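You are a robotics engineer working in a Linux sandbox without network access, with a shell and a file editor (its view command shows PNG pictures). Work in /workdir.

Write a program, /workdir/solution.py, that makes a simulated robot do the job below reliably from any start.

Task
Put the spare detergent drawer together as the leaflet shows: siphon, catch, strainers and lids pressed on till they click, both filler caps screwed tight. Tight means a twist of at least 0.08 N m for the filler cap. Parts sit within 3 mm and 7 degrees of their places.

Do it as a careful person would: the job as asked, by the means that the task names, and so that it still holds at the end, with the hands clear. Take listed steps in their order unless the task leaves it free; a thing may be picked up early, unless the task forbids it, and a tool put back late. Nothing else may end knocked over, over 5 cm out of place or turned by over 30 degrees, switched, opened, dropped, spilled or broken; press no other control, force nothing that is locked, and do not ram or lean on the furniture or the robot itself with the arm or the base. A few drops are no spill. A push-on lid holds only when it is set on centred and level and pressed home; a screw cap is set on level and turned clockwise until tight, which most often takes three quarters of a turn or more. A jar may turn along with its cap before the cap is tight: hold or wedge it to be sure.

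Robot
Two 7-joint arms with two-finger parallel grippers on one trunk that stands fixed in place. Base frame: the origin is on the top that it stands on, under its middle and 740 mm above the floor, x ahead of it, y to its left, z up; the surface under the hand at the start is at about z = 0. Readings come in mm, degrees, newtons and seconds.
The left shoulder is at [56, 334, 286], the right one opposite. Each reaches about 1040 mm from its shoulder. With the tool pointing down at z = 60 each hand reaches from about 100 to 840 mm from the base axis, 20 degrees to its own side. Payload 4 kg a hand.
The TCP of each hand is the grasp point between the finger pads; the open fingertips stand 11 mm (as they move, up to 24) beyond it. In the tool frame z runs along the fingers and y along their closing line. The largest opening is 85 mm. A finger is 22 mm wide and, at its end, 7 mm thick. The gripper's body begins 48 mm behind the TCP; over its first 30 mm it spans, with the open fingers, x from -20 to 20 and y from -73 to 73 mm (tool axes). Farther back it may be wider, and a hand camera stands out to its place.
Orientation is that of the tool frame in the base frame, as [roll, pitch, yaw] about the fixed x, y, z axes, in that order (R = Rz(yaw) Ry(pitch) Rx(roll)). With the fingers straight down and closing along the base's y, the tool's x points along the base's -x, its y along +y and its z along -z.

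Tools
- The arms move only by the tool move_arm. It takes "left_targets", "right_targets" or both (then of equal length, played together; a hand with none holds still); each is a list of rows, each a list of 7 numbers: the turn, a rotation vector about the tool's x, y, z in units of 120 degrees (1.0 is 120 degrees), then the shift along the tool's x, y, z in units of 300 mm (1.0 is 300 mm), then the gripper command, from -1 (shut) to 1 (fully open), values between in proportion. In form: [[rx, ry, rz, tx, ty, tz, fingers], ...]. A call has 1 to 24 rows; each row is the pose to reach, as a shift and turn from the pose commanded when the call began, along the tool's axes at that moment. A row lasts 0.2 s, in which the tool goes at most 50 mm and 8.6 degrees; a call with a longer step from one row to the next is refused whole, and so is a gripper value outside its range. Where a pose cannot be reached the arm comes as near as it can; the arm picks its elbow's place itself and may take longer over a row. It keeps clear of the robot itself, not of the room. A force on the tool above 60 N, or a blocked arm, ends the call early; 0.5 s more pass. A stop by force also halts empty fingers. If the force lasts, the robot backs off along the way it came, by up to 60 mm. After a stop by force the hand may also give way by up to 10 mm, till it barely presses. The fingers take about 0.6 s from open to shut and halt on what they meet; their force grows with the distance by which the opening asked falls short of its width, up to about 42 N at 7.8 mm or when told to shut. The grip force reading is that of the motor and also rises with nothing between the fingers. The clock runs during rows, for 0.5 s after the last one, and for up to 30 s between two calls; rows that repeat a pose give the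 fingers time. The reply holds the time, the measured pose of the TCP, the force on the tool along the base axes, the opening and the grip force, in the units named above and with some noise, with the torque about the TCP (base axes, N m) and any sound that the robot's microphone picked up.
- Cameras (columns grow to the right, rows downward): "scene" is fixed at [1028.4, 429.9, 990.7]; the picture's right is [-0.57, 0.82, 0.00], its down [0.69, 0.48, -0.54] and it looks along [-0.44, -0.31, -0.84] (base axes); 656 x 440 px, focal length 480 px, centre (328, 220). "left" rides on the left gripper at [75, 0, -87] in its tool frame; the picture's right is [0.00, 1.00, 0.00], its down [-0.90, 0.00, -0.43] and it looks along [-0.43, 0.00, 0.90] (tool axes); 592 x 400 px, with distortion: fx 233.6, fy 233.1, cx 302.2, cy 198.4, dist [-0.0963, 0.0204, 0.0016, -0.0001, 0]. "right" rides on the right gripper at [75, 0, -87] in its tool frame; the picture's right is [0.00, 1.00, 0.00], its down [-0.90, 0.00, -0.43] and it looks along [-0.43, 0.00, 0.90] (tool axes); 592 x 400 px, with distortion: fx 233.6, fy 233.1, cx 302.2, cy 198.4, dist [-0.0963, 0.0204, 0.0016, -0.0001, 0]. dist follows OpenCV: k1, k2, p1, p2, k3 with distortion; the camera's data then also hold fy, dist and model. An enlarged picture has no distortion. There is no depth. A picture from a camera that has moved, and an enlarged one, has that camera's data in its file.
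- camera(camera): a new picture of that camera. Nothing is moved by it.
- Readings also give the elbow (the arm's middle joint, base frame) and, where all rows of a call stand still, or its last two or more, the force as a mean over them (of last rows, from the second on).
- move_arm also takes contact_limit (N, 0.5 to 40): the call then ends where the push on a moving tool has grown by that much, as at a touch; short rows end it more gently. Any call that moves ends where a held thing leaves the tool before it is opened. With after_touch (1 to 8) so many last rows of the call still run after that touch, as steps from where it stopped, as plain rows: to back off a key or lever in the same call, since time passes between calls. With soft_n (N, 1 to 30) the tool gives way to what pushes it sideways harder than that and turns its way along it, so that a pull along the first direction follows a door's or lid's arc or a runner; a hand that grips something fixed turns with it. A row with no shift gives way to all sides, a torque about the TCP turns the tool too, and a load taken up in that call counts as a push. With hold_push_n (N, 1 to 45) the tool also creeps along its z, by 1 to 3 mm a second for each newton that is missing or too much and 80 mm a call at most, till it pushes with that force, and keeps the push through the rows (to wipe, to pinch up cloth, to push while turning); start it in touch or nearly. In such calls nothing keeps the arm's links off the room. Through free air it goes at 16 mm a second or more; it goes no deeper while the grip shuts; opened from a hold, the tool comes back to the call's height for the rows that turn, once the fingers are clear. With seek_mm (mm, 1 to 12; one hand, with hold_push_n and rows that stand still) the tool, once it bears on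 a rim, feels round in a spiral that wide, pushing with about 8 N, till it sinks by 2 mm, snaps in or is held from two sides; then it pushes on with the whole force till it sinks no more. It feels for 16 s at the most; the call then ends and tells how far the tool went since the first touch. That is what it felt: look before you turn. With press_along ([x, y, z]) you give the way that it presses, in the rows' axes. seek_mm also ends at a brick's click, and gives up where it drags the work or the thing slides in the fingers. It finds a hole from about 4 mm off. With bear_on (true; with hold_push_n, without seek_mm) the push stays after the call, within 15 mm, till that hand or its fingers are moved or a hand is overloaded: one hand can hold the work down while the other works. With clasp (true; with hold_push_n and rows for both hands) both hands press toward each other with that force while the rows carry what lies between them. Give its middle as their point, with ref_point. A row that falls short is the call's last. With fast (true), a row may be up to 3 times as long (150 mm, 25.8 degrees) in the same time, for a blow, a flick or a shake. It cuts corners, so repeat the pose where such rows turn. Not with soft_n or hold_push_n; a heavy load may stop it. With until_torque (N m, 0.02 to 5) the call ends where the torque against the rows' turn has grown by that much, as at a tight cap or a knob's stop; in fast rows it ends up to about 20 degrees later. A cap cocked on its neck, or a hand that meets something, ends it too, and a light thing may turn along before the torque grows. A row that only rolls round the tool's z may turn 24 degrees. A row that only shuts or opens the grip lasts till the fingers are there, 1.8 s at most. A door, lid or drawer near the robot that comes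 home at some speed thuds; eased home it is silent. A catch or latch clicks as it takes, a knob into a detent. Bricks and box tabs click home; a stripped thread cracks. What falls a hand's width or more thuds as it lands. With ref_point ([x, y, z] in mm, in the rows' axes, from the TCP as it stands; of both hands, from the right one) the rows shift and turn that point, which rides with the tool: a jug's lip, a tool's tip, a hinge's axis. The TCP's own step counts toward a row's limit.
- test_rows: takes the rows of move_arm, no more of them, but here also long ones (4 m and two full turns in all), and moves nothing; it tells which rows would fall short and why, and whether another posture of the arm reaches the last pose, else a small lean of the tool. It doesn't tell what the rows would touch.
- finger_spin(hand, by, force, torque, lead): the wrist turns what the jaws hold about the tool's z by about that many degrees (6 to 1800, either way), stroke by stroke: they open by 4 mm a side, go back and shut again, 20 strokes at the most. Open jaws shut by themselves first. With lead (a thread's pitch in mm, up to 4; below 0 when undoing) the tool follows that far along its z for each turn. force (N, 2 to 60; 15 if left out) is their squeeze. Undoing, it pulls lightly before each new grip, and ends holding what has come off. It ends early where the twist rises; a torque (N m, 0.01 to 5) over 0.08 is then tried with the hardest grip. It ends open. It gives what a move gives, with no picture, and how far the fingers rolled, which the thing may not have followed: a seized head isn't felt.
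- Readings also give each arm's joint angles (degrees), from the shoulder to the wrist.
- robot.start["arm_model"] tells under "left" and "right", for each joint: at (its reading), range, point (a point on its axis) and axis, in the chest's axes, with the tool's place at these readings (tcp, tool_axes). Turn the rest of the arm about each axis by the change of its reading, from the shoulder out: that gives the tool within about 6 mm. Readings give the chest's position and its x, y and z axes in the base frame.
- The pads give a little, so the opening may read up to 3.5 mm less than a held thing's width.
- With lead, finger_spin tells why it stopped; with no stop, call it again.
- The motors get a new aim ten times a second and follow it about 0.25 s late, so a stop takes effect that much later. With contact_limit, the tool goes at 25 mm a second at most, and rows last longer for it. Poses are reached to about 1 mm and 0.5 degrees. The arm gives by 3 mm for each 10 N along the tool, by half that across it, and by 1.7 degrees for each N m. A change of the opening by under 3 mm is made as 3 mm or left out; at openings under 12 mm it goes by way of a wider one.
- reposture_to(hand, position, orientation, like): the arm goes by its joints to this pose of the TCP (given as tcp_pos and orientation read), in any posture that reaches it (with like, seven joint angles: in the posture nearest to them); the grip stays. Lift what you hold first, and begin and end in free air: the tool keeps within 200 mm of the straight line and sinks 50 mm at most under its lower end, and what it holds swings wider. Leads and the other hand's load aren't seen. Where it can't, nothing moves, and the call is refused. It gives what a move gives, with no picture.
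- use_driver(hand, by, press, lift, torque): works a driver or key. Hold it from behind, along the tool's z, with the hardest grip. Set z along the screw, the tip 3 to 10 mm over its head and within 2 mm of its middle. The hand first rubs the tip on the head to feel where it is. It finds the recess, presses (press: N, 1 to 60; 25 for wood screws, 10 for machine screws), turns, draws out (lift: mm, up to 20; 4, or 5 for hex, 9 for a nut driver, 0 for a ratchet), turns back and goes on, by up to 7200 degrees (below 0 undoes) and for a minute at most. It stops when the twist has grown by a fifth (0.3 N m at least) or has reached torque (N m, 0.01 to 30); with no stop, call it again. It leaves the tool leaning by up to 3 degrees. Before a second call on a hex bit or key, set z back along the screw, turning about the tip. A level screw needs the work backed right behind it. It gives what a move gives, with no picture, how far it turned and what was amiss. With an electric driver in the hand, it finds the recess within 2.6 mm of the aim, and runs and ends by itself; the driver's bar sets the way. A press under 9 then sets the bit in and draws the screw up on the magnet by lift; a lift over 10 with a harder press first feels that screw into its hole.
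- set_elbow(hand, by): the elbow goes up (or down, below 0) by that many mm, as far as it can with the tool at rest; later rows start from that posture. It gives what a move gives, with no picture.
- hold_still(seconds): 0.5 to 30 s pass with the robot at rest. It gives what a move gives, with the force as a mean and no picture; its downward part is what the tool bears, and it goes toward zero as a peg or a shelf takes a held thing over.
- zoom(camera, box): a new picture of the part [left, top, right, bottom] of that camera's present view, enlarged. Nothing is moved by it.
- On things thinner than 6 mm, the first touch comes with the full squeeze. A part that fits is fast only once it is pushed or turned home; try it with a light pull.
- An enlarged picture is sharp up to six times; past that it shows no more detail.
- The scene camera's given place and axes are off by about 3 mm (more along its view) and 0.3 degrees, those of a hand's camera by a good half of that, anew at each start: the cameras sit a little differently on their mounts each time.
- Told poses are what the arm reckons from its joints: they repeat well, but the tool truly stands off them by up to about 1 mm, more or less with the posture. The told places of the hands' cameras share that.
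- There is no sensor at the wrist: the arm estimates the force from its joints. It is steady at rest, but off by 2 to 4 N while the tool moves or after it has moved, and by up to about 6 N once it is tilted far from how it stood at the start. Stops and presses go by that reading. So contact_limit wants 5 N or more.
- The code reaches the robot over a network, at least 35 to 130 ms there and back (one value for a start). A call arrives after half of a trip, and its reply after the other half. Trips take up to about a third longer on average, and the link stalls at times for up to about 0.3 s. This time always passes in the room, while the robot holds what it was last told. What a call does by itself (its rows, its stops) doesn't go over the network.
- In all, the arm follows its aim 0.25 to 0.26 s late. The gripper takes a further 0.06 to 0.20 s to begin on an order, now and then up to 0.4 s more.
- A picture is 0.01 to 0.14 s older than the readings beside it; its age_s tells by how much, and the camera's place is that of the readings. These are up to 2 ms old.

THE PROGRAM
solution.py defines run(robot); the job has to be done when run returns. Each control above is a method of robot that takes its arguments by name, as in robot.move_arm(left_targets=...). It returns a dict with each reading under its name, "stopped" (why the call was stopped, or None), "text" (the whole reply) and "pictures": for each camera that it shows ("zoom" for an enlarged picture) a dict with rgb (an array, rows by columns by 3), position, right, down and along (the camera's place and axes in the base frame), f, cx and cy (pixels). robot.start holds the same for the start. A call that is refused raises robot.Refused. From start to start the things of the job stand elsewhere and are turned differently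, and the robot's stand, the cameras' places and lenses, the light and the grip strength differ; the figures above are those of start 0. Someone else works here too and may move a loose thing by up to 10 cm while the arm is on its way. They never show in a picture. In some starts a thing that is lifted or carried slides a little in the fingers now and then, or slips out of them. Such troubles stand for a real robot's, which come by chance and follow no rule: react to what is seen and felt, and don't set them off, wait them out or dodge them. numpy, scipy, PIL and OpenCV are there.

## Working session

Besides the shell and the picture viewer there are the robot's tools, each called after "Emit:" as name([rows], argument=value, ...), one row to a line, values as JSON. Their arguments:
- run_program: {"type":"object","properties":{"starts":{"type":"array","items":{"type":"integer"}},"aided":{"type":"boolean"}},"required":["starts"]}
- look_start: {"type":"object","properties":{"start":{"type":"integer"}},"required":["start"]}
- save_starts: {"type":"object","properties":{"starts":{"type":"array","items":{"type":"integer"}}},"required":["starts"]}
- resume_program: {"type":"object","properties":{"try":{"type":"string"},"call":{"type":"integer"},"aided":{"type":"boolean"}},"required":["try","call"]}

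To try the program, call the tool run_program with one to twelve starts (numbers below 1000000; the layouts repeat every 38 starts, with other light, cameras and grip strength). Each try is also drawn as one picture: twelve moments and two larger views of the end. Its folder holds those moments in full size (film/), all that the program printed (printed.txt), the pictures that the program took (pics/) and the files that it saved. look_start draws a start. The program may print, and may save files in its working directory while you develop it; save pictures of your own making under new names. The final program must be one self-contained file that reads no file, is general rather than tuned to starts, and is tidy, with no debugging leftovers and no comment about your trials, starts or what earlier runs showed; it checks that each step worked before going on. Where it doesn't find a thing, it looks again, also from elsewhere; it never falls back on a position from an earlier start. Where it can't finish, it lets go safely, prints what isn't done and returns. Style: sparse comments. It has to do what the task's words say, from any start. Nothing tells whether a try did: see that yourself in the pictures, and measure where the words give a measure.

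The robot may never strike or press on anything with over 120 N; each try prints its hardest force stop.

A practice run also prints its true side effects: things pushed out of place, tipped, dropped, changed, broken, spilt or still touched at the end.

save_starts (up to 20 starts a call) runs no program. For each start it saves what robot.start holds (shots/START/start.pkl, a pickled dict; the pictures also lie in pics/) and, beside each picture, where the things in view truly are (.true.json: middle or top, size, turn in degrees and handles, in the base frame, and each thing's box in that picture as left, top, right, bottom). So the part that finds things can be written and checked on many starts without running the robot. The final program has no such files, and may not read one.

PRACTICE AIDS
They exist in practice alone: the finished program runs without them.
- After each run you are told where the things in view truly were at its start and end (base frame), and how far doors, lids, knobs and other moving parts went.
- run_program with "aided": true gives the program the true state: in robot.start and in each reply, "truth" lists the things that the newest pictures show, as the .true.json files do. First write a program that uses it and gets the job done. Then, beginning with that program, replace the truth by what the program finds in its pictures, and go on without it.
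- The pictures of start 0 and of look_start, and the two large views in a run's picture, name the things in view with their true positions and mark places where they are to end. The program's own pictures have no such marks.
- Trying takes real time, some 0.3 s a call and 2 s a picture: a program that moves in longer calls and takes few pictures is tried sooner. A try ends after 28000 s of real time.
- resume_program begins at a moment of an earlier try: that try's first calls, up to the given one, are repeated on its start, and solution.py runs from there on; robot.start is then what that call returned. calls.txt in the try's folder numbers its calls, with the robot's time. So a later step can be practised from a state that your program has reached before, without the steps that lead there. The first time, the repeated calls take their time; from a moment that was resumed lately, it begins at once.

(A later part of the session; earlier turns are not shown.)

```bash
cd /workdir && cat src/f_plan.py
```

```text
# ---------------------------------------------------------------- free space and routes

TRAVEL = 98.0  # height that clears every part
SWIVELS = np.array([-50.0, -30, -15, 0, 15, 30, 50])


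def lowest(boxes):
    return -boxes.beyond(-Z[None])[:, 0]


class Room:
    """What is known to stand in the way."""

    def __init__(self, hands, leaflet, things):
        self.hands, self.leaflet, self.things = hands, leaflet, things
        self.clutter = []
        lean = turn(Y, -13.8)
        mast = [block((-118, 68), 58, (78, 102)), block((-230, -50), 160, (720, 920)),
                Solid(block(38, 38, (0, 680)).points @ lean.T + (-12, 0, 95), axes=lean)]
        self.fixtures = Boxes(*zip(*(solid.box for solid in mast))) + balls([(0, 0, z) for z in (10, 35, 60)], 53)
        for hand in hands:
            column = [np.r_[hand.arm.shoulder[:2], z] for z in range(10, 240, 30)]
            self.fixtures += balls(column + [hand.arm.shoulder], [50] * len(column) + [70])
        self.floor_plan = np.empty((0, 2))
        for hand in hands:
            self.widen(hand.arm.shoulder[None], 110)
            self.widen(hand.body(hand.q).poses[0, :, :3, 3], 75)

    def widen(self, points, radius):
        """Walls lie outside the convex outline of all that stands in the room."""
        discs = (points[:, None, :2] + circle(2 * radius, 0, sides=12)[:, :2]).reshape(-1, 2)
        hull = ConvexHull(np.r_[self.floor_plan, discs])
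        self.floor_plan = hull.points[hull.vertices]
        self.outward, self.extent = np.c_[hull.equations[:, :2], np.zeros(len(hull.equations))], -hull.equations[:, 2]

    def wall_gap(self, boxes, bold=True):
        """The gap to that outline; if bold, it lies farther out on the side from which the leaflet is read."""
        leeway = 130 * (1 - self.outward @ self.leaflet.T[:3, 1]) if bold and self.leaflet.known else 0
        return (self.extent + leeway - boxes.beyond(self.outward)).min(1)

    def tall(self):
        return self.fixtures + self.leaflet.shape.boxes.at(self.leaflet.T, 6) if self.leaflet.known else self.fixtures

    def obstacles(self, without=None):
        standing = [t for t in self.things if t.known and t is not without and t.base not in self.hands]
        return sum([t.shape.boxes.at(t.T) for t in standing] + self.clutter, self.tall())

    def gap(self, hand, q, fixed):
        body = hand.body(q)
        return np.minimum.reduce([body.gap(fixed), self.wall_gap(body) + 15, lowest(body) - 70])

    def other_arm(self, hand, margin):
        body = hand.other.body(hand.other.q)
        return Boxes(body.poses[0], body.half, body.margin + margin)

    def postures(self, hand, tools, ends=None):
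        """Cost and joint angles of the best posture for each tool pose, from which its end can be reached."""
        arm, count = hand.arm, len(tools)
        swivel = np.tile(SWIVELS, count)
        cost, q = 0.012 * np.abs(swivel), None
        for T in (tools,) if ends is None else (ends, tools):
            last, q = q, arm.postures(np.repeat(T, len(SWIVELS), 0), swivel)
            room = np.minimum(arm.room(q), np.minimum(q[:, 3], np.abs(q[:, 5])) - 6)
            cost += np.where(room < 4, np.inf, 0.004 * np.maximum(22 - room, 0) ** 2)
            cost[np.abs(q - (q if last is None else last))[:, 3:].max(1) > 60] = np.inf
            live = np.flatnonzero(np.isfinite(cost))
            if len(live):
                links = arm.links(q[live])[0]
                gap = np.minimum.reduce([links.gap(self.tall()), self.wall_gap(links), lowest(links) - 80])
                cost[live] += np.where(gap < 0, np.inf, 0.03 * (20 - gap))
                cost[live] -= 0.03 * np.minimum(self.wall_gap(links, False), 0)
        cost += 0.004 * np.abs(q - hand.q).max(1)
        best = cost.reshape(count, -1).argmin(1) + len(SWIVELS) * np.arange(count)
        return cost[best], q[best]

    def route(self, hand, goal):
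        """Postures to pass through on the way to the goal, or None: a lazy search over via points."""
        arm, fixed = hand.arm, self.obstacles() + self.other_arm(hand, 15)
        ends = np.array([hand.q, goal])
        end_gaps, end_tools = self.gap(hand, ends, fixed), arm.forward(ends)[2]
        if end_gaps[1] < -3:
            return None
        random = np.random.default_rng(0)
        raised = [arm.follow(ends, shifted(end_tools, height * Z), 6)[0] for height in (60, 150, 280)]
        between = ends[0] + random.uniform(size=(150, 1)) * (ends[1] - ends[0])
        between += random.normal(size=(150, 7)) * (20, 15, 15, 20, 20, 20, 15) - (0, 10, 0, 15, 0, 0, 0)
        vias = np.vstack(raised + [ends * (1, 0, 1, 0.8, 1, 1, 1), between])
        nodes = np.r_[ends, vias[(arm.room(vias) > 5) & (self.gap(hand, vias, fixed) > 14)][:45]]
        lengths = np.abs(nodes[:, None] - nodes).max(-1) + 20
        checked = set()

        def is_clear(a, b):
            path = nodes[a] + np.linspace(0, 1, int(lengths[a, b] / 1.5))[:, None] * (nodes[b] - nodes[a])
            away = np.linalg.norm(arm.forward(path)[2][:, None, :3, 3] - end_tools[:, :3, 3], axis=-1)
            return (self.gap(hand, path, fixed) > np.minimum(14, (end_gaps - 2 + 0.15 * away).min(1))).all()

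        while len(checked) < 200:
            before, chain = dijkstra(lengths, indices=0, return_predecessors=True)[1], [1]
            if before[1] < 0:
                break
            while chain[0]:
                chain.insert(0, before[chain[0]])
            for a, b in zip(chain, chain[1:]):
                if (a, b) not in checked:
                    checked.add((a, b))
                    if not is_clear(a, b):
                        lengths[a, b] = lengths[b, a] = 0
                        break
            else:
                return nodes[chain[1:]]
        return None

    def refuges(self, hand, avoid):
        """High postures of a hand that keep well away from some boxes, the nearest first."""
        random = np.random.default_rng(0)
        upright = random.uniform((-170, -20, 0, 20, 0, 50, 0), (170, 20, 0, 100, 0, 100, 0), (1500, 7))
        q = hand.q + random.uniform(size=upright.shape) ** 0.7 * (upright - hand.q) * (1, 1, 1, 1, 1, 1, 0)
        q = q[hand.arm.room(q) > 10]
        q = q[(self.gap(hand, q, self.tall()) > 14) & (lowest(hand.body(q)) > 200)]
        gap = hand.body(q).gap(avoid, 120.0)
        cost = np.abs(q - hand.q).max(1) - 1.2 * gap
        return q[gap > 25][np.argsort(cost[gap > 25])]


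# ---------------------------------------------------------------- choosing grasps

class Offers:
    """For each grasp of a thing at a pose: what it costs a hand, over all symmetric turns of the thing."""

    def __init__(self, room, hand, thing, T, grasps, tilt_cost=0.025, most_tilt=61):
        turns = T @ thing.kind.symmetries
        tools = turns[:, None] @ grasps.poses
        tilt = np.degrees(np.arccos(np.clip(-tools[..., 2, 2], -1, 1)))
        cost, rise = np.where(tilt < most_tilt, tilt_cost * tilt, np.inf), np.zeros(tilt.shape)
        obstacles = room.obstacles(thing)
        foot = lowest(thing.shape.boxes.at(turns)).max()
        for width in np.unique(grasps.widths):
            live = np.nonzero(np.isfinite(cost) & (grasps.widths == width))
            if len(live[0]):
                gripper = gripper_boxes(width).at(tools[live])
                low = lowest(gripper)
                gap = np.minimum(gripper.gap(obstacles), room.wall_gap(gripper))
                cost[live] += np.where((gap < 0) | (low < 0.2), np.inf, 1.5 * np.exp(-np.abs(gap) / 2.5))
                rise[live] = TRAVEL - np.minimum(low, foot)
        live, self.q = np.nonzero(np.isfinite(cost)), np.zeros(cost.shape + (7,))
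        if len(live[0]):
            extra, self.q[live] = room.postures(hand, shifted(tools[live], rise[live][:, None] * Z), tools[live])
            cost[live] += extra
        best = cost.argmin(0), np.arange(len(grasps.poses))
        self.hand, self.grasps, self.cost = hand, grasps, cost[best]
        self.turn, self.rise, self.q = thing.kind.symmetries[best[0]], rise[best], self.q[best]


class Leg:
    """The next stretch of a part's way: which hand and grasp, and where it goes from there."""

    def __init__(self, cost, take, index, give=None, target=None, meeting=None):
        self.cost, self.take, self.index, self.give = cost, take, index, give
        self.target, self.meeting = target, meeting


class Planner:
    """Finds a way to a part's seat: straight, by way of the other hand, or by way of the table."""

    HANDOVER, RELAY = 7.0, 12.0

    def __init__(self, room, part):
        self.room, self.part = room, part
        self.seats = {hand: self.at_seat(hand, part.kind.grasps) for hand in room.hands}

    def at_seat(self, hand, grasps):
        return Offers(self.room, hand, self.part, self.part.home, grasps, 0.08, 5 if self.part.joint == 'screw' else 50)

    def at_rest(self, T):
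        offers = [Offers(self.room, hand, self.part, T, self.part.kind.grasps) for hand in self.room.hands]
        for offer in offers:
            offer.cost = offer.cost + offer.grasps.costs
        return offers

    def in_hand(self, hand):
        """The grasp that a hand truly has, as an offer."""
        grasps = Grasps([(inverse(self.part.local), int(round(hand.opening)), 0.0)])
        return [types.SimpleNamespace(hand=hand, grasps=grasps, cost=np.zeros(1))]

    def next_leg(self):
        part = self.part
        takes = self.in_hand(part.base) if part.base in self.room.hands else self.at_rest(part.T)
        if not any(np.isfinite(take.cost).any() for take in takes):
            raise Trouble(f'neither hand can take the {part.name} where it lies')
        best = self.onward(takes, True)
        least = min(take.cost.min() for take in takes)
        if best is None or best.cost > least + self.RELAY + 8:
            best = min(filter(None, [best, *self.relays(takes)]), key=lambda leg: leg.cost, default=None)
        if best is None:
            raise Trouble(f'there is no way to bring the {part.name} to its place')
        return best

    def onward(self, takes, with_meeting):
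        """The best leg that goes straight to the seat or into the other hand."""
        legs = []
        for take in takes:
            own = take.grasps is not self.part.kind.grasps
            give = self.at_seat(take.hand, take.grasps) if own else self.seats[take.hand]
            cost = take.cost + give.cost + 0.5 * take.grasps.costs
            legs.append(Leg(cost.min(), take, cost.argmin(), give))
        best = min(legs, key=lambda leg: leg.cost)
        pairs = sorted((pair for take in takes for pair in self.pairs(take)), key=lambda pair: pair[0])
        for cost, take, index, grasp, width in pairs[:10]:
            if cost >= best.cost:
                break
            meeting = self.meeting(take, index, grasp, width) if with_meeting else True
            if meeting:
                return Leg(cost, take, index, meeting=meeting)
        return best if np.isfinite(best.cost) else None

    def pairs(self, take):
        """Grasps for the two hands that leave each other room."""
        seat, turns = self.seats[take.hand.other], self.part.kind.symmetries
        turns = turns[::max(1, len(turns) // 4)]
        second = seat.cost + 1.5 * seat.grasps.costs
        for j in np.argsort(second)[:8]:
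            for i in np.argsort(take.cost)[:24]:
                if np.isfinite(take.cost[i] + second[j]):
                    grasps, width = turns @ seat.grasps.poses[j], seat.grasps.widths[j]
                    fixed = gripper_boxes(take.grasps.widths[i]).at(take.grasps.poses[i])
                    gap = gripper_boxes(width).at(grasps).gap(fixed)
                    for k in np.flatnonzero(gap > 1.5):
                        cost = self.HANDOVER + take.cost[i] + second[j] + 3 * np.exp(-gap[k] / 4)
                        yield cost, take, i, grasps[k], width

    def meeting(self, take, index, grasp, width):
        """Postures in which the second hand can come to its grasp on the part that the first one holds."""
        room, first, second = self.room, take.hand, take.hand.other
        own = take.grasps.poses[index]
        turns = Rotation.random(2500, random_state=0).as_matrix()
        turns = turns[((turns @ own[:3, 2])[:, 2] < -0.1) & ((turns @ grasp[:3, 2])[:, 2] < -0.1)]
        if not len(turns):
            return None
        held = np.tile(np.eye(4), (len(turns), 1, 1))
        held[:, :3, :3] = turns
        held[:, :3, 3] = np.random.default_rng(0).uniform((170, -180, 150), (460, 180, 300), (len(turns), 3))
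        giving, taking = held @ own, held @ grasp
        cost_a, qa = room.postures(first, giving, giving @ pose(p=-70 * Z))
        cost_b, qb = room.postures(second, taking @ pose(p=-70 * Z), taking)
        cost, obstacles = cost_a + cost_b + 0.01 * held[:, 2, 3], room.obstacles(self.part)
        for k in np.argsort(cost)[:60]:
            a = gripper_boxes(take.grasps.widths[index]).at(giving[k]) + self.part.shape.boxes.at(held[k])
            b = gripper_boxes(width).at(taking[k])
            links_a, links_b = first.arm.links(qa[k])[0], second.arm.links(qb[k])[0]
            apart = min(links_b.gap(Boxes(links_a.poses[0], links_a.half, links_a.margin) + a), links_a.gap(b))
            if np.isfinite(cost[k]) and min(apart, (a + b).gap(obstacles), lowest(a + b) - 85, room.wall_gap(a + b)) > 15:
                return types.SimpleNamespace(giving=giving[k], first=qa[k], second=qb[k], grasp=grasp, width=width)
        return None

    def relays(self, takes):
        """Legs that set the part down on a free spot from which it is easier to go on."""
        room, part = self.room, self.part
        footprint = Delaunay(np.array([h.arm.shoulder[:2] for h in room.hands]
                                      + [t.first_seen[:2] for t in room.things if hasattr(t, 'first_seen')]))
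        spots = np.array(list(itertools.product(range(120, 640, 20), range(-440, 441, 20), [0])), float)
        spots = spots[footprint.find_simplex(spots[:, :2]) >= 0]
        space = balls(spots[:, None] + 20 * Z, 0).gap(room.obstacles(part), 150.0) - part.shape.reach
        far = np.max([np.linalg.norm(spots - hand.arm.shoulder * (1, 1, 0), axis=1) for hand in room.hands], 0)
        worth = np.where(space > -0.5 * part.shape.reach, np.minimum(space, 70) - 0.4 * np.maximum(far - 480, 0), -np.inf)
        lying = min(part.kind.rests, key=lambda rest: np.abs(rest[2, :3] @ part.kind.symmetries[:, :3, :3]
                                                             - part.T[2, :3]).sum(1).min())
        for _ in range(3):
            spot = spots[worth.argmax()]
            worth[np.linalg.norm(spots - spot, axis=1) < 110] = -np.inf
            for rest in (lying, *(r for r in part.kind.rests if r[2, 2] > 0.99 and r is not lying)):
                for yaw in range(0, 360 // part.kind.turns if rest[2, 2] > 0.99 else 360, 60):
                    T = pose(turn(Z, yaw), spot) @ rest
                    if part.shape.boxes.at(T).gap(room.obstacles(part))[0] > 12:
                        yield self.relay(takes, T)

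    def relay(self, takes, T):
        legs = []
        for take in takes:
            give = Offers(self.room, take.hand, self.part, T, take.grasps)
            cost = take.cost + give.cost + self.RELAY
            legs.append(Leg(cost.min(), take, cost.argmin(), give, T))
        leg = min(legs, key=lambda leg: leg.cost)
        rest = self.onward(self.at_rest(T), False) if np.isfinite(leg.cost) else None
        if rest:
            leg.cost += rest.cost
            return leg
        return None
```

```bash
cd /workdir && cat src/h_job.py; for f in dev/build.py dev/spy.py dev/truth.py dev/e3.py dev/e5.py dev/off.py dev/setup.py dev/shot.py dev/lib.py lg lay.py; do echo "#### $f"; cat $f; done
```

```text
# ---------------------------------------------------------------- the job

def levelled(T):
    return pose(turn(Z, np.degrees(np.arctan2(T[1, 0], T[0, 0]))), np.r_[T[:2, 3], 0])


def offset_between(shape, A, B):
    """How far (mm, degrees) a shape is moved between two poses."""
    return np.linalg.norm(apply(A, shape.middle) - apply(B, shape.middle)), angle_between(A, B)


class Job:
    def __init__(self, robot):
        self.robot = robot
        self.hands = left, right = Hand(robot, 'left'), Hand(robot, 'right')
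        left.other, right.other = right, left
        self.leaflet, self.tray, self.parts = the_things()
        self.things = [self.tray] + self.parts
        self.room = Room(self.hands, self.leaflet, self.things)

    # ---- moving

    def rise(self, hand, height=TRAVEL):
        lift = height - lowest(hand.boxes().at(hand.T))[0]
        if lift > 2:
            hand.move(shifted(hand.aim, lift * Z))

    def travel(self, hand, T, q, then=None):
        """Go through free air to a tool pose; the other arm makes way for it and for the pose that follows."""
        q = hand.arm.follow(q, T, 6)[0]
        if np.abs(q - hand.q).max() < 6 and hand.is_at(T, 25):
            return hand.move(T)
        body = hand.body(q if then is None else np.r_[q, hand.arm.follow(q, then, 6)[0]])
        meeting = hand.other.load is not None
        way = self.room.route(hand, q[0]) if meeting or body.gap(self.room.other_arm(hand, 25)).min() > 15 else None
        if way is None and not meeting:
            body = hand.body(np.linspace(hand.q, q[0], 4)[1:] if then is None
                             else np.r_[np.linspace(hand.q, q[0], 4)[1:], hand.arm.follow(q, then, 6)[0]])
            self.make_way(hand.other, body.flat())
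            way = self.room.route(hand, q[0])
        if way is None:
            raise Trouble(f'the {hand.name} hand has no free way')
        for posture in way:
            hand.swing(posture)

    def make_way(self, hand, avoid):
        for refuge in self.room.refuges(hand, avoid)[:5]:
            way = self.room.route(hand, refuge)
            if way is not None:
                for posture in way:
                    hand.swing(posture)
                return

    # ---- measuring

    def around(self, thing, margin):
        return apply(thing.T, thing.shape.middle + CORNERS * ((thing.shape.high - thing.shape.low) / 2 + margin))

    def measure(self, thing, views, prior, start=None, **options):
        """Fit a thing's shape to some views, the other known things being in the way."""
        start = thing.T if start is None else start
        others = [(t.shape, t.T) for t in self.things + [self.leaflet] if t.known and t is not thing]
        found = fit(thing.shape, start, views, prior, thing.kind.tint, others, **options)
        if thing.kind.turns > 2:
            middle = apply(found.T, thing.shape.middle)
            R = aligned(start[:3, 2], found.T[:3, 2]) @ start[:3, :3]
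            found.T = pose(R, middle - R @ thing.shape.middle)
        return found

    def calibrate(self, hand):
        """Find how the camera sits on its mount from where it sees the open finger pads."""
        pads = pad_shape(85)
        views = [hand.look(apply(hand.T, solid.points * (1.3, 1, 1) + 3 * s * Y))
                 for solid, s in zip(pads.solids, (1, -1))]
        links = Shape([block(30, (44 * s, 63 * s), (-50, -28)) for s in (1, -1)], step=20)
        for view in views:
            view.blockers = [(links, hand.T)]
        found = fit(pads, hand.T, views, spread(1.5, 0.1))
        if found.score > 0.6:
            hand.mount = inverse(views[0].told) @ hand.T @ inverse(found.T) @ views[0].T
        return found.score > 0.6

    def check_load(self, hand):
        """See how the held part sits in the fingers: as it was taken, unless it has clearly slid."""
        part, axes = hand.load, hand.T[:3, :3]
        views, start = [hand.look(self.around(part, 8))], hand.T @ part.gripped
        firm = spread((1.2, 0.3, 0.15), (0.5, 1.2, 0.5), axes @ np.c_[np.cross(Y, part.sure), Y, part.sure])
        found = self.measure(part, views, firm, start)
        if found.score < 0.85:
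            fall = unit(-Z + axes[:, 1] * axes[2, 1])
            slid = self.measure(part, views, np.c_[spread((1, 0.3, 1), (1, 8, 1), axes), np.r_[4 * fall, 0, 0, 0]], start)
            if slid.score > found.score + 0.1:
                found, part.gripped = slid, inverse(hand.T) @ slid.T
        if found.score < 0.3:
            raise Trouble(f'the {part.name} does not sit in the fingers as it should')
        part.put(found.T, hand)

    def check_seat(self, hand, part):
        """Measure the drawer as far as it is built, and then what the part goes on."""
        tray, parent, mouth = self.tray, part.parent, part.home[:3, 3] + part.entry * Z
        views = [hand.look(mouth + CORNERS * (size, size, 10)) for size in (110, 45)]
        built = [t for t in self.things if t.fast or t is tray]
        drawer = Shape.joined([(t.shape, (inverse(tray.T) @ t.T)[:3, 3]) for t in built])
        others = [(t.shape, t.T) for t in self.things if t.known and t not in built]
        best = Fit(tray.T)
        for shift, swing in ((1.5, 0.7), (8, 5)):
            prior = spread((shift, shift, 0.5), (0.15, 0.15, swing))
            found = fit(drawer, levelled(tray.T), views, prior, white if len(built) < 4 else None, others)
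            best = found if found.score > best.score + 0.05 else best
            if best.score > 0.55:
                break
        if best.score < 0.35:
            raise Trouble('the drawer is not where it was')
        tray.put(best.T)
        if parent is not tray:
            found = self.measure(parent, views, spread((0.5, 0.5, 0.1), (0, 0, 0.2)))
            if found.score > 0.5:
                tray.put(found.T @ inverse(parent.T) @ tray.T)

    # ---- handling

    def close_on(self, hand, part, width, sure=Z):
        """Grip a part whose place is known best along the tool's direction sure."""
        hand.grip(0)
        if not width - 4 < hand.opening < width + 2.5:
            raise Trouble(f'the fingers closed to {hand.opening:.0f} mm on the {part.name}')
        part.put(part.T, hand)
        hand.load, part.gripped, part.sure = part, part.local, unit(sure * (1, 0, 1))

    def let_go(self, hand, base=None):
        part, hand.load = hand.load, None
        if part.base is hand:
            part.put(part.T, base)
        hand.grip(hand.opening + 2 * PLAY)

    def take(self, part, leg):
        take, i = leg.take, leg.index
        hand, grasp, width = take.hand, take.turn[i] @ take.grasps.poses[i], take.grasps.widths[i]
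        planned = part.T
        self.travel(hand, shifted(planned @ grasp, take.rise[i] * Z), take.q[i], planned @ grasp)
        hand.grip(width + 2 * PLAY)
        views = [hand.look(self.around(part, 15))]
        found = self.measure(part, views, spread((4, 4, 0.2), (0.3, 0.3, 4)))
        if part.kind.turns > 2 and abs(part.T[2, 2]) < 0.5:
            flipped = self.measure(part, views, spread((4, 4, 0.2), (0.3, 0.3, 4)), twisted(part.T, np.r_[0, 0, 0, 0, 0, np.pi], part.middle))
            if flipped.score > found.score:
                return part.put(flipped.T)
        if found.score < 0.35:
            raise Trouble(f'the {part.name} is not where it was')
        part.put(found.T)
        tool = part.T @ grasp
        hand.move(shifted(tool, take.rise[i] * Z))
        hand.move(shifted(tool, 30 * Z))
        hand.move(tool, contact_limit=12)
        self.close_on(hand, part, width, hand.T[2, :3])
        self.rise(hand)
        self.check_load(hand)

    def hand_over(self, part, meeting):
        first, second = part.base, part.base.other
        back = pose(p=-70 * Z)
        self.travel(first, meeting.giving, meeting.first)
        self.check_load(first)
        self.travel(second, part.T @ meeting.grasp @ back, meeting.second)
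        second.grip(meeting.width + 2 * PLAY)
        for distance in (70, 28):
            if distance < 70:
                second.move(part.T @ meeting.grasp @ pose(p=-distance * Z))
            found = self.measure(part, [second.look(self.around(part, 8))], spread(1.2, 0.7))
            if found.score < 0.4:
                raise Trouble(f'the {second.name} hand does not see the {part.name}')
            part.put(found.T, first)
        second.move(part.T @ meeting.grasp, contact_limit=10)
        self.close_on(second, part, meeting.width)
        self.let_go(first)
        first.move(first.aim @ back)
        self.check_load(second)

    def set_down(self, part, leg):
        hand, give = part.base, leg.give
        tool = leg.target @ give.turn[0] @ inverse(part.local)
        self.travel(hand, shifted(tool, give.rise[0] * Z), give.q[0], tool)
        self.check_load(hand)
        tool = leg.target @ give.turn[0] @ inverse(part.local)
        hand.move(shifted(tool, 12 * Z))
        hand.feel(shifted(tool, -0.5 * Z), contact_limit=6)
        self.let_go(hand)
        part.put(leg.target)
        self.rise(hand)

    def feel_in(self, hand, part, tool):
        """Dip the part at likely spots round its reckoned seat until it gets past the rim."""
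        seat, ahead = part.home[:3, :3], hand.T[:3, 0] * (1, 1, 0)
        random = np.random.default_rng(0)
        guesses = random.normal(size=(600, 2)) * 0.7 + random.normal(size=(600, 1)) * 0.8 * (unit(ahead) @ seat)[:2]
        guesses[0], chances = 0, np.ones(len(guesses))
        nearness = np.exp(-(((guesses[:, None] - guesses) / part.play) ** 2).sum(-1) / 2)
        for attempt in range(14):
            spot = seat[:, :2] @ guesses[(nearness @ chances).argmax() if attempt else 0]
            hand.move(shifted(tool(part.entry + 2.5), spot))
            hand.feel(shifted(tool(part.entry - 4), spot), 1.2, contact_limit=6)
            if part.offset[2] < part.entry - 3:
                return
            chances *= 1 - 0.9 * np.exp(-(((guesses - part.offset[:2]) / part.play) ** 4).sum(-1))
        raise Trouble(f'the {part.name} does not go into its place')

    def insert(self, part, give):
        hand = part.base

        def tool(height):
            return shifted(part.home @ give.turn[0], height * Z) @ inverse(part.local)

        self.travel(hand, tool(give.rise[0]), give.q[0], tool(0))
        low = max(part.entry, part.parent.shape.high[2] - part.seat[2, 3]) + 8
        for height in (give.rise[0], low):
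            if height == low:
                hand.move(tool(height))
            self.check_load(hand)
            self.check_seat(hand, part)
        self.feel_in(hand, part, tool)
        hand.feel(shifted(hand.aim, -(part.offset[2] + 1) * Z), 4, contact_limit=8)
        if part.joint == 'click':
            for force in (15, 25, 35, 45):
                if 'heard' in hand.push(force):
                    break
            hand.push(1, 5)
        if part.joint == 'screw':
            reply = hand.call('finger_spin', hand=hand.name, by=720, torque=0.15, lead=3)
            log(reply['text'])
            hand.set_fingers(hand.opening)
        self.let_go(hand, part.parent)
        self.rise(hand, 130)
        self.check_seat(hand, part)
        found = self.measure(part, [hand.look(self.around(part, 10))], spread((0.7, 0.7, 2), 1), part.home @ give.turn[0])
        part.put(part.home, part.parent)
        part.fast = True

    def bring(self, part):
        while not part.fast:
            leg = Planner(self.room, part).next_leg()
            if part.base not in self.hands:
                self.take(part, leg)
            elif leg.meeting:
                self.hand_over(part, leg.meeting)
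            elif leg.target is not None:
                self.set_down(part, leg)
            else:
                self.insert(part, leg.give)
#### dev/build.py
import glob,sys,base64
src=''.join(open(f).read() for f in sorted(glob.glob('/workdir/src/*.py')))
for f in sys.argv[1:]:
    src+='\n'+(f'STATE={base64.b64encode(open(f,"rb").read())!r}\n' if f.endswith('.pkl') else open(f).read())
open('/workdir/solution.py','w').write(src); compile(src,'s','exec')
#### dev/spy.py
import time,pickle,os,traceback,sys,base64
np.set_printoptions(precision=1,suppress=True,linewidth=200)
_LOG=open('log.txt','w'); _N=[0]; _T=[0.]; _TRUTH={}; _CALLS=[0]; _VERB=[0]
def log(*a): print(f'{_T[0]:6.1f}',*a,file=_LOG,flush=True)
def _draw(view,items,others=()):
    im=(255*(np.clip(view.rgb,0,255)/255)**.7).astype(np.uint8)[:,:,::-1].copy()
    for shape,T in items:
        at,al,out,ln,rim=shape.edges_from(apply(inverse(T),view.eye)); at=apply(T,at)
        if not len(at): continue
        s=view.sees(at,others); px=view.project(at[s])[0]
        for (u,v),r in zip(px,rim[s]): cv2.circle(im,(int(u*16),int(v*16)),12,(0,0,255) if r else (0,255,255),-1,cv2.LINE_AA,4)
    return im
_fit=fit
def fit(shape,start,views,prior,tint=None,others=(),*a,**k):
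    F=_fit(shape,start,views,prior,tint,others,*a,**k)
    fr=sys._getframe(1); th=fr.f_locals.get('thing'); up=fr.f_back if fr.f_code.co_name=='measure' else fr
    while up.f_code.co_name.startswith('<'): up=up.f_back
    who=up.f_code.co_name
    if who in _QUIET: return F
    _N[0]+=1; d=apply(F.T,shape.middle)-apply(start,shape.middle)
    log(f'   fit{_N[0]} {who} {th.name[:14] if th else ""} s={F.score:.2f} n={F.seen:.0f} d={d} r={Rotation.from_matrix(F.T[:3,:3]@start[:3,:3].T).as_rotvec(degrees=True)}'.replace('  ',' ').replace('[ ','['))
    cv2.imwrite(f'fit{_N[0]:03d}.jpg',np.hstack([_draw(v,[(shape,F.T)],others)[:399] for v in views[:2]]))
    return F
_QUIET=('identify',)
_KEYS={'stopped','text','time','chest position','chest axes','pictures','truth'}
class Spy:
    def __init__(self,robot): self._r=robot; self.start=robot.start; self.Refused=robot.Refused
    def __getattr__(self,name):
        f=getattr(self._r,name)
        def g(**k):
            try: r=f(**k)
            except self.Refused as e: log('  REFUSED',name,str(e)[:200]); raise
            _CALLS[0]+=1; _T[0]=r.get('time',_T[0])
            extra={a:b for a,b in r.items() if a not in _KEYS and not a.startswith(('left','right','stopped'))}
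            if name not in('zoom','camera') and (r['stopped'] and 'by as much as was asked' not in r['stopped'] or extra): log(f'  #{_CALLS[0]}',name,str(r['stopped'] or '')[:110].replace('the force on the tool changed by as much as was asked','TOUCH').split('; the comm')[0],extra or '')
            for t in r.get('truth',[]): _TRUTH.setdefault(t['name'],{})[0]=t
            return r
        return g
_init=Job.__init__
def _ji(self,robot): _init(self,Spy(robot))
Job.__init__=_ji
_call=Hand.call
def call(self,tool,aim=None,**k):
    r=_call(self,tool,aim,**k)
    opt={a:b for a,b in k.items() if a in('contact_limit','hold_push_n','seek_mm','until_torque','by','torque','soft_n')}
    if opt and (self.load or 'hold_push_n' in opt):
        log(f'  #{_CALLS[0]}',*[f'{a[:4]}={b}' for a,b in opt.items()],'off',self.load.offset if self.load else self.T[:3,3],'F',self.force,'M',r[self.name+'_moment'],'o',self.opening)
    return r
Hand.call=call
def _all(job): return [job.leaflet]+job.things+list(job.hands)
def dump(job):
    A=_all(job)
    def enc(v):
        return ('@',A.index(v)) if isinstance(v,(Thing,Hand)) else ('B',v.poses,v.half,np.array(v.margin)) if isinstance(v,Boxes) else [enc(x) for x in v] if isinstance(v,list) else v
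    skip=('seat','entry','play','kind','shape','robot','arm','lens','hands','things','parts','room','fixtures','scene')
    st=[{k:enc(v) for k,v in vars(o).items() if k not in skip} for o in A+[job.room,job]]
    s={k:v for k,v in job.robot.start.items() if k not in('pictures','truth')}
    s['pictures']={c:{k:(v.shape if k=='rgb' else v) for k,v in p.items()} for c,p in job.robot.start['pictures'].items()}
    pickle.dump((st,s,_CALLS[0]),open(f'state{_CALLS[0]:04d}.pkl','wb'))
def restore(robot,blob):
    st,s,_CALLS[0]=pickle.loads(base64.b64decode(blob))
    for p in s['pictures'].values(): p['rgb']=np.zeros(p['rgb'],np.uint8)
    robot.start=s; job=Job(robot); A=_all(job)
    def dec(v):
        if isinstance(v,tuple) and len(v) and isinstance(v[0],str): return A[v[1]] if v[0]=='@' else Boxes(*v[1:]) if v[0]=='B' else v
        return [dec(x) for x in v] if isinstance(v,list) else v
    for o,d in zip(A+[job.room,job],st): vars(o).update({k:dec(v) for k,v in d.items() if k not in('seat','entry','play')})
    return job
def _wrap(name,save):
    f=getattr(Job,name)
    def g(self,*a,**k):
        if save: dump(self)
        log(f'#{_CALLS[0]}',name,*[x.name for x in a if hasattr(x,'name')],*[f'cost {x.cost:.0f} {x.take.hand.name}' for x in a if isinstance(x,Leg)]); return f(self,*a,**k)
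    setattr(Job,name,g)
for _n in('take','hand_over','set_down','insert','make_way','shift_tray','press','screw','search','recover','survey','inspect'):
    if hasattr(Job,_n): _wrap(_n,_n not in('make_way',))
_ti=Trouble.__init__
def _tr(self,*a): log('  TROUBLE',*a); Exception.__init__(self,*a)
Trouble.__init__=_tr
#### dev/truth.py
NAMES={'detergent drawer tray':'tray','powder flap':'flap','drawer front':'front','detergent tank':'detergent tank','softener tank':'softener tank','siphon cap':'siphon','release catch':'catch','strainer':'strainer','detergent tank lid':'detergent lid','filler cap':'cap','softener tank lid':'softener lid','leaflet':'leaflet'}
def true_pose(t,kind):
    R=turn(Z,t['yaw'])@turn(X,t['tilt'])
    n=NAMES[t['name']]
    if n in('siphon','strainer') and t['tilt']==90: R=turn(Z,t['yaw']+90)@turn(X,90)
    mid=kind.shape.middle.copy()
    return pose(R,np.array(t['centre'])-R@mid)
def from_truth(TT,leaflet,tray,parts):
    key={'detergent drawer tray':'tray','detergent tank lid':'detergent lid','softener tank lid':'softener lid'}
    for t in TT:
        if t['name'] not in NAMES: continue
        n=key.get(t['name'],t['name'])
        for p in [leaflet,tray]+parts:
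            if p.name.startswith(n) and not p.known: p.put(true_pose(t,p.kind)); p.first_seen=p.middle; break
#### dev/e3.py
def run(robot):
    job=Job(robot); TT=robot.start['truth']
    from_truth(TT,job.leaflet,job.tray,job.parts); room=job.room
    room.widen(np.array([p.middle for p in job.parts if p.known]),130); room.widen(apply(job.leaflet.T,job.leaflet.shape.corners),1)
    for b in TT:
        if b['name'] in('catch block','dish brush'): room.clutter.append(Shape([block(*b['size'])]).boxes.at(pose(turn(Z,b['yaw']),b['centre'])))
    for h in job.hands:
        v=h.look(); h.balance=100/np.median(v.rgb[:150].reshape(-1,3),0); job.calibrate(h); log(h.balance*100,h.mount[:3,3])
    try:
        for p in job.parts: job.bring(p)
    except Exception: log(traceback.format_exc()[-900:])
    print(time.process_time())
#### dev/e5.py
def run(robot):
    job=restore(robot,STATE)
    try:
        for p in job.parts: job.bring(p)
    except Exception: log(traceback.format_exc()[-500:])
#### dev/off.py
# offline restore of a saved state: job=state('runs/013_start22/state0070.pkl')
exec(open('/workdir/dev/lib.py').read())
import base64
os.makedirs('/tmp/w',exist_ok=True); os.chdir('/tmp/w'); exec(open('/workdir/dev/spy.py').read()); os.chdir('/workdir')
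def dump(job): pass
def log(*a): print(*a)
class FakeRobot:
    class Refused(Exception): pass
def state(path): return restore(FakeRobot(),base64.b64encode(open(path,'rb').read()))
#### dev/setup.py
exec(open('dev/lib.py').read())
class R: pass
def setup(i):
    r=R(); r.start=pickle.load(open(f'shots/{i}/start.pkl','rb'))
    H=[Hand(r,'left'),Hand(r,'right')]; H[0].other,H[1].other=H[1],H[0]
    leaflet,tray,parts=the_things(); from_truth(truth_of(i),leaflet,tray,parts)
    room=Room(H,leaflet,[tray]+parts)
    room.widen(np.array([p.middle for p in parts if p.known]),130); room.widen(apply(leaflet.T,leaflet.shape.corners),1)
    for b in truth_of(i):
        if b['name'] in('catch block','dish brush'): room.clutter.append(Shape([block(*b['size'])]).boxes.at(pose(turn(Z,b['yaw']),b['centre'])))
    return H,room,leaflet,tray,parts
#### dev/shot.py
exec(open('/workdir/dev/setup.py').read())
def undist(p):
    K=np.array([[p['f'],0,p['cx']-.5],[0,p.get('fy',p['f']),p['cy']-.5],[0,0,1]]); f=207.
    K2=np.array([[f,0,295.5],[0,f,199],[0,0,1]])
    m=cv2.initUndistortRectifyMap(K,np.array(p['dist']),None,K2,(592,399),cv2.CV_32FC1)
    q=dict(p); q.update(rgb=cv2.remap(np.asarray(p['rgb']),*m,cv2.INTER_CUBIC,borderMode=cv2.BORDER_REPLICATE),f=f,cx=296.,cy=199.5); return q
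def hand_views(H):
    out=[]
    for h in H:
        v=View(undist(h.lens)); v.blockers=h.blockers()+h.other.blockers(); v.hand=h; out.append(v)
    return out
#### dev/lib.py
import glob,json,pickle,sys,time,os
os.chdir('/workdir'); sys.path.insert(0,'/workdir')
SRC=''.join(open(f).read() for f in sorted(glob.glob('src/*.py')))
open('/tmp/all.py','w').write(SRC); exec(compile(SRC,'/tmp/all.py','exec'))
exec(open('dev/truth.py').read())
from ortho import load
from mont import mont
from lay import things as truth_of
np.set_printoptions(precision=2,suppress=True,linewidth=170)
def draw(view,items,sc=1,gam=.7,others=()):
    im=(255*(np.clip(view.rgb,0,255)/255)**gam).astype(np.uint8)[:,:,::-1].copy()
    im=cv2.resize(im,None,fx=sc,fy=sc,interpolation=cv2.INTER_CUBIC)
    for shape,T in items:
        at,al,out,ln,rim=shape.edges_from(apply(inverse(T),view.eye)); at=apply(T,at)
        if not len(at): continue
        s=view.sees(at,others); px=(view.project(at[s])[0]+.5)*sc-.5
        for (u,v),r in zip(px,rim[s]): cv2.circle(im,(int(u*16),int(v*16)),12,(0,0,255) if r else (0,255,255),-1,cv2.LINE_AA,4)
    return im
#### lg
#!/bin/bash
# compact log
cat runs/$1*/log.txt | sed 's/  */ /g; s/-0\. /0 /g; s/-0\.\]/0]/g; s/\. / /g; s/\.\]/]/g; s/check_//; s/ of th / /' | cut -c1-${2:-170}
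#### lay.py
import json,glob,pickle,numpy as np,cv2
def things(i):
    T={}
    for c in ('scene','left','right'):
        for t in json.load(open(f'shots/{i}/pics/000_{c}.true.json'))['things']:
            T[(t['name'],tuple(t['centre']))]=t
    return list(T.values())
if __name__=='__main__':
    ims=[]
    col={'detergent drawer tray':(255,255,255),'powder flap':(255,200,0),'drawer front':(120,220,120),'detergent tank':(255,80,0),'softener tank':(120,80,255),'siphon cap':(0,200,0),'release catch':(0,140,255),'strainer':(160,160,160),'detergent tank lid':(255,160,80),'filler cap':(255,255,255),'softener tank lid':(200,170,255),'leaflet':(0,255,255)}
    for i in range(38):
        T=things(i); d=pickle.load(open(f'shots/{i}/start.pkl','rb'))
        im=np.zeros((330,390,3),np.uint8); s=0.25
        P=lambda x,y:(int(195-y*s),int(290-x*s))
        for t in T:
            c=t['centre']; sx,sy,sz=t['size']; a=np.radians(t['yaw'])
            if t['tilt']==90: sx,sy=sz,sx
            R=np.array([[np.cos(a),-np.sin(a)],[np.sin(a),np.cos(a)]])
            pts=[P(*(np.array(c[:2])+R@[u*sx/2,v*sy/2])) for u,v in((1,1),(1,-1),(-1,-1),(-1,1))]
            cv2.polylines(im,[np.array(pts)],True,col.get(t['name'],(0,0,255)),1)
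            if 'tray' in t['name']: cv2.line(im,P(*c[:2]),P(*(np.array(c[:2])+R@[0,100])),(0,0,255),1)
        for y in(330,-330): cv2.circle(im,P(60,y),12,(200,200,200),1)
        cv2.circle(im,P(0,0),10,(200,100,100),1)
        cv2.putText(im,f'{i} n={len(T)}',(3,14),0,.5,(0,255,255))
        cv2.rectangle(im,(0,0),(389,329),(60,60,60))
        ims.append(im)
        tr=[t for t in T if 'tray' in t['name']]
        sc=d['pictures']['scene']
        print(i,len(T),tr[0]['centre'],tr[0]['yaw'],tr[0]['size'],d['left_tcp_pos'],d['right_tcp_pos'],d['left_orientation'],d['right_orientation'],d['chest position'],np.round(sc['position']),sc['f'],sc['rgb'].shape,d['pictures']['left']['f'],d['pictures']['left']['rgb'].shape)
    from mont import mont
    mont(ims[:20],5,'v/a.png'); mont(ims[20:],5,'v/b.png')
    S={}
    for i in range(38):
        for t in things(i): S.setdefault(t['name'],set()).add((tuple(t['size']),t['tilt'],tuple(t['foot_top_z'])))
    for k,v in S.items(): print(k,v)
```

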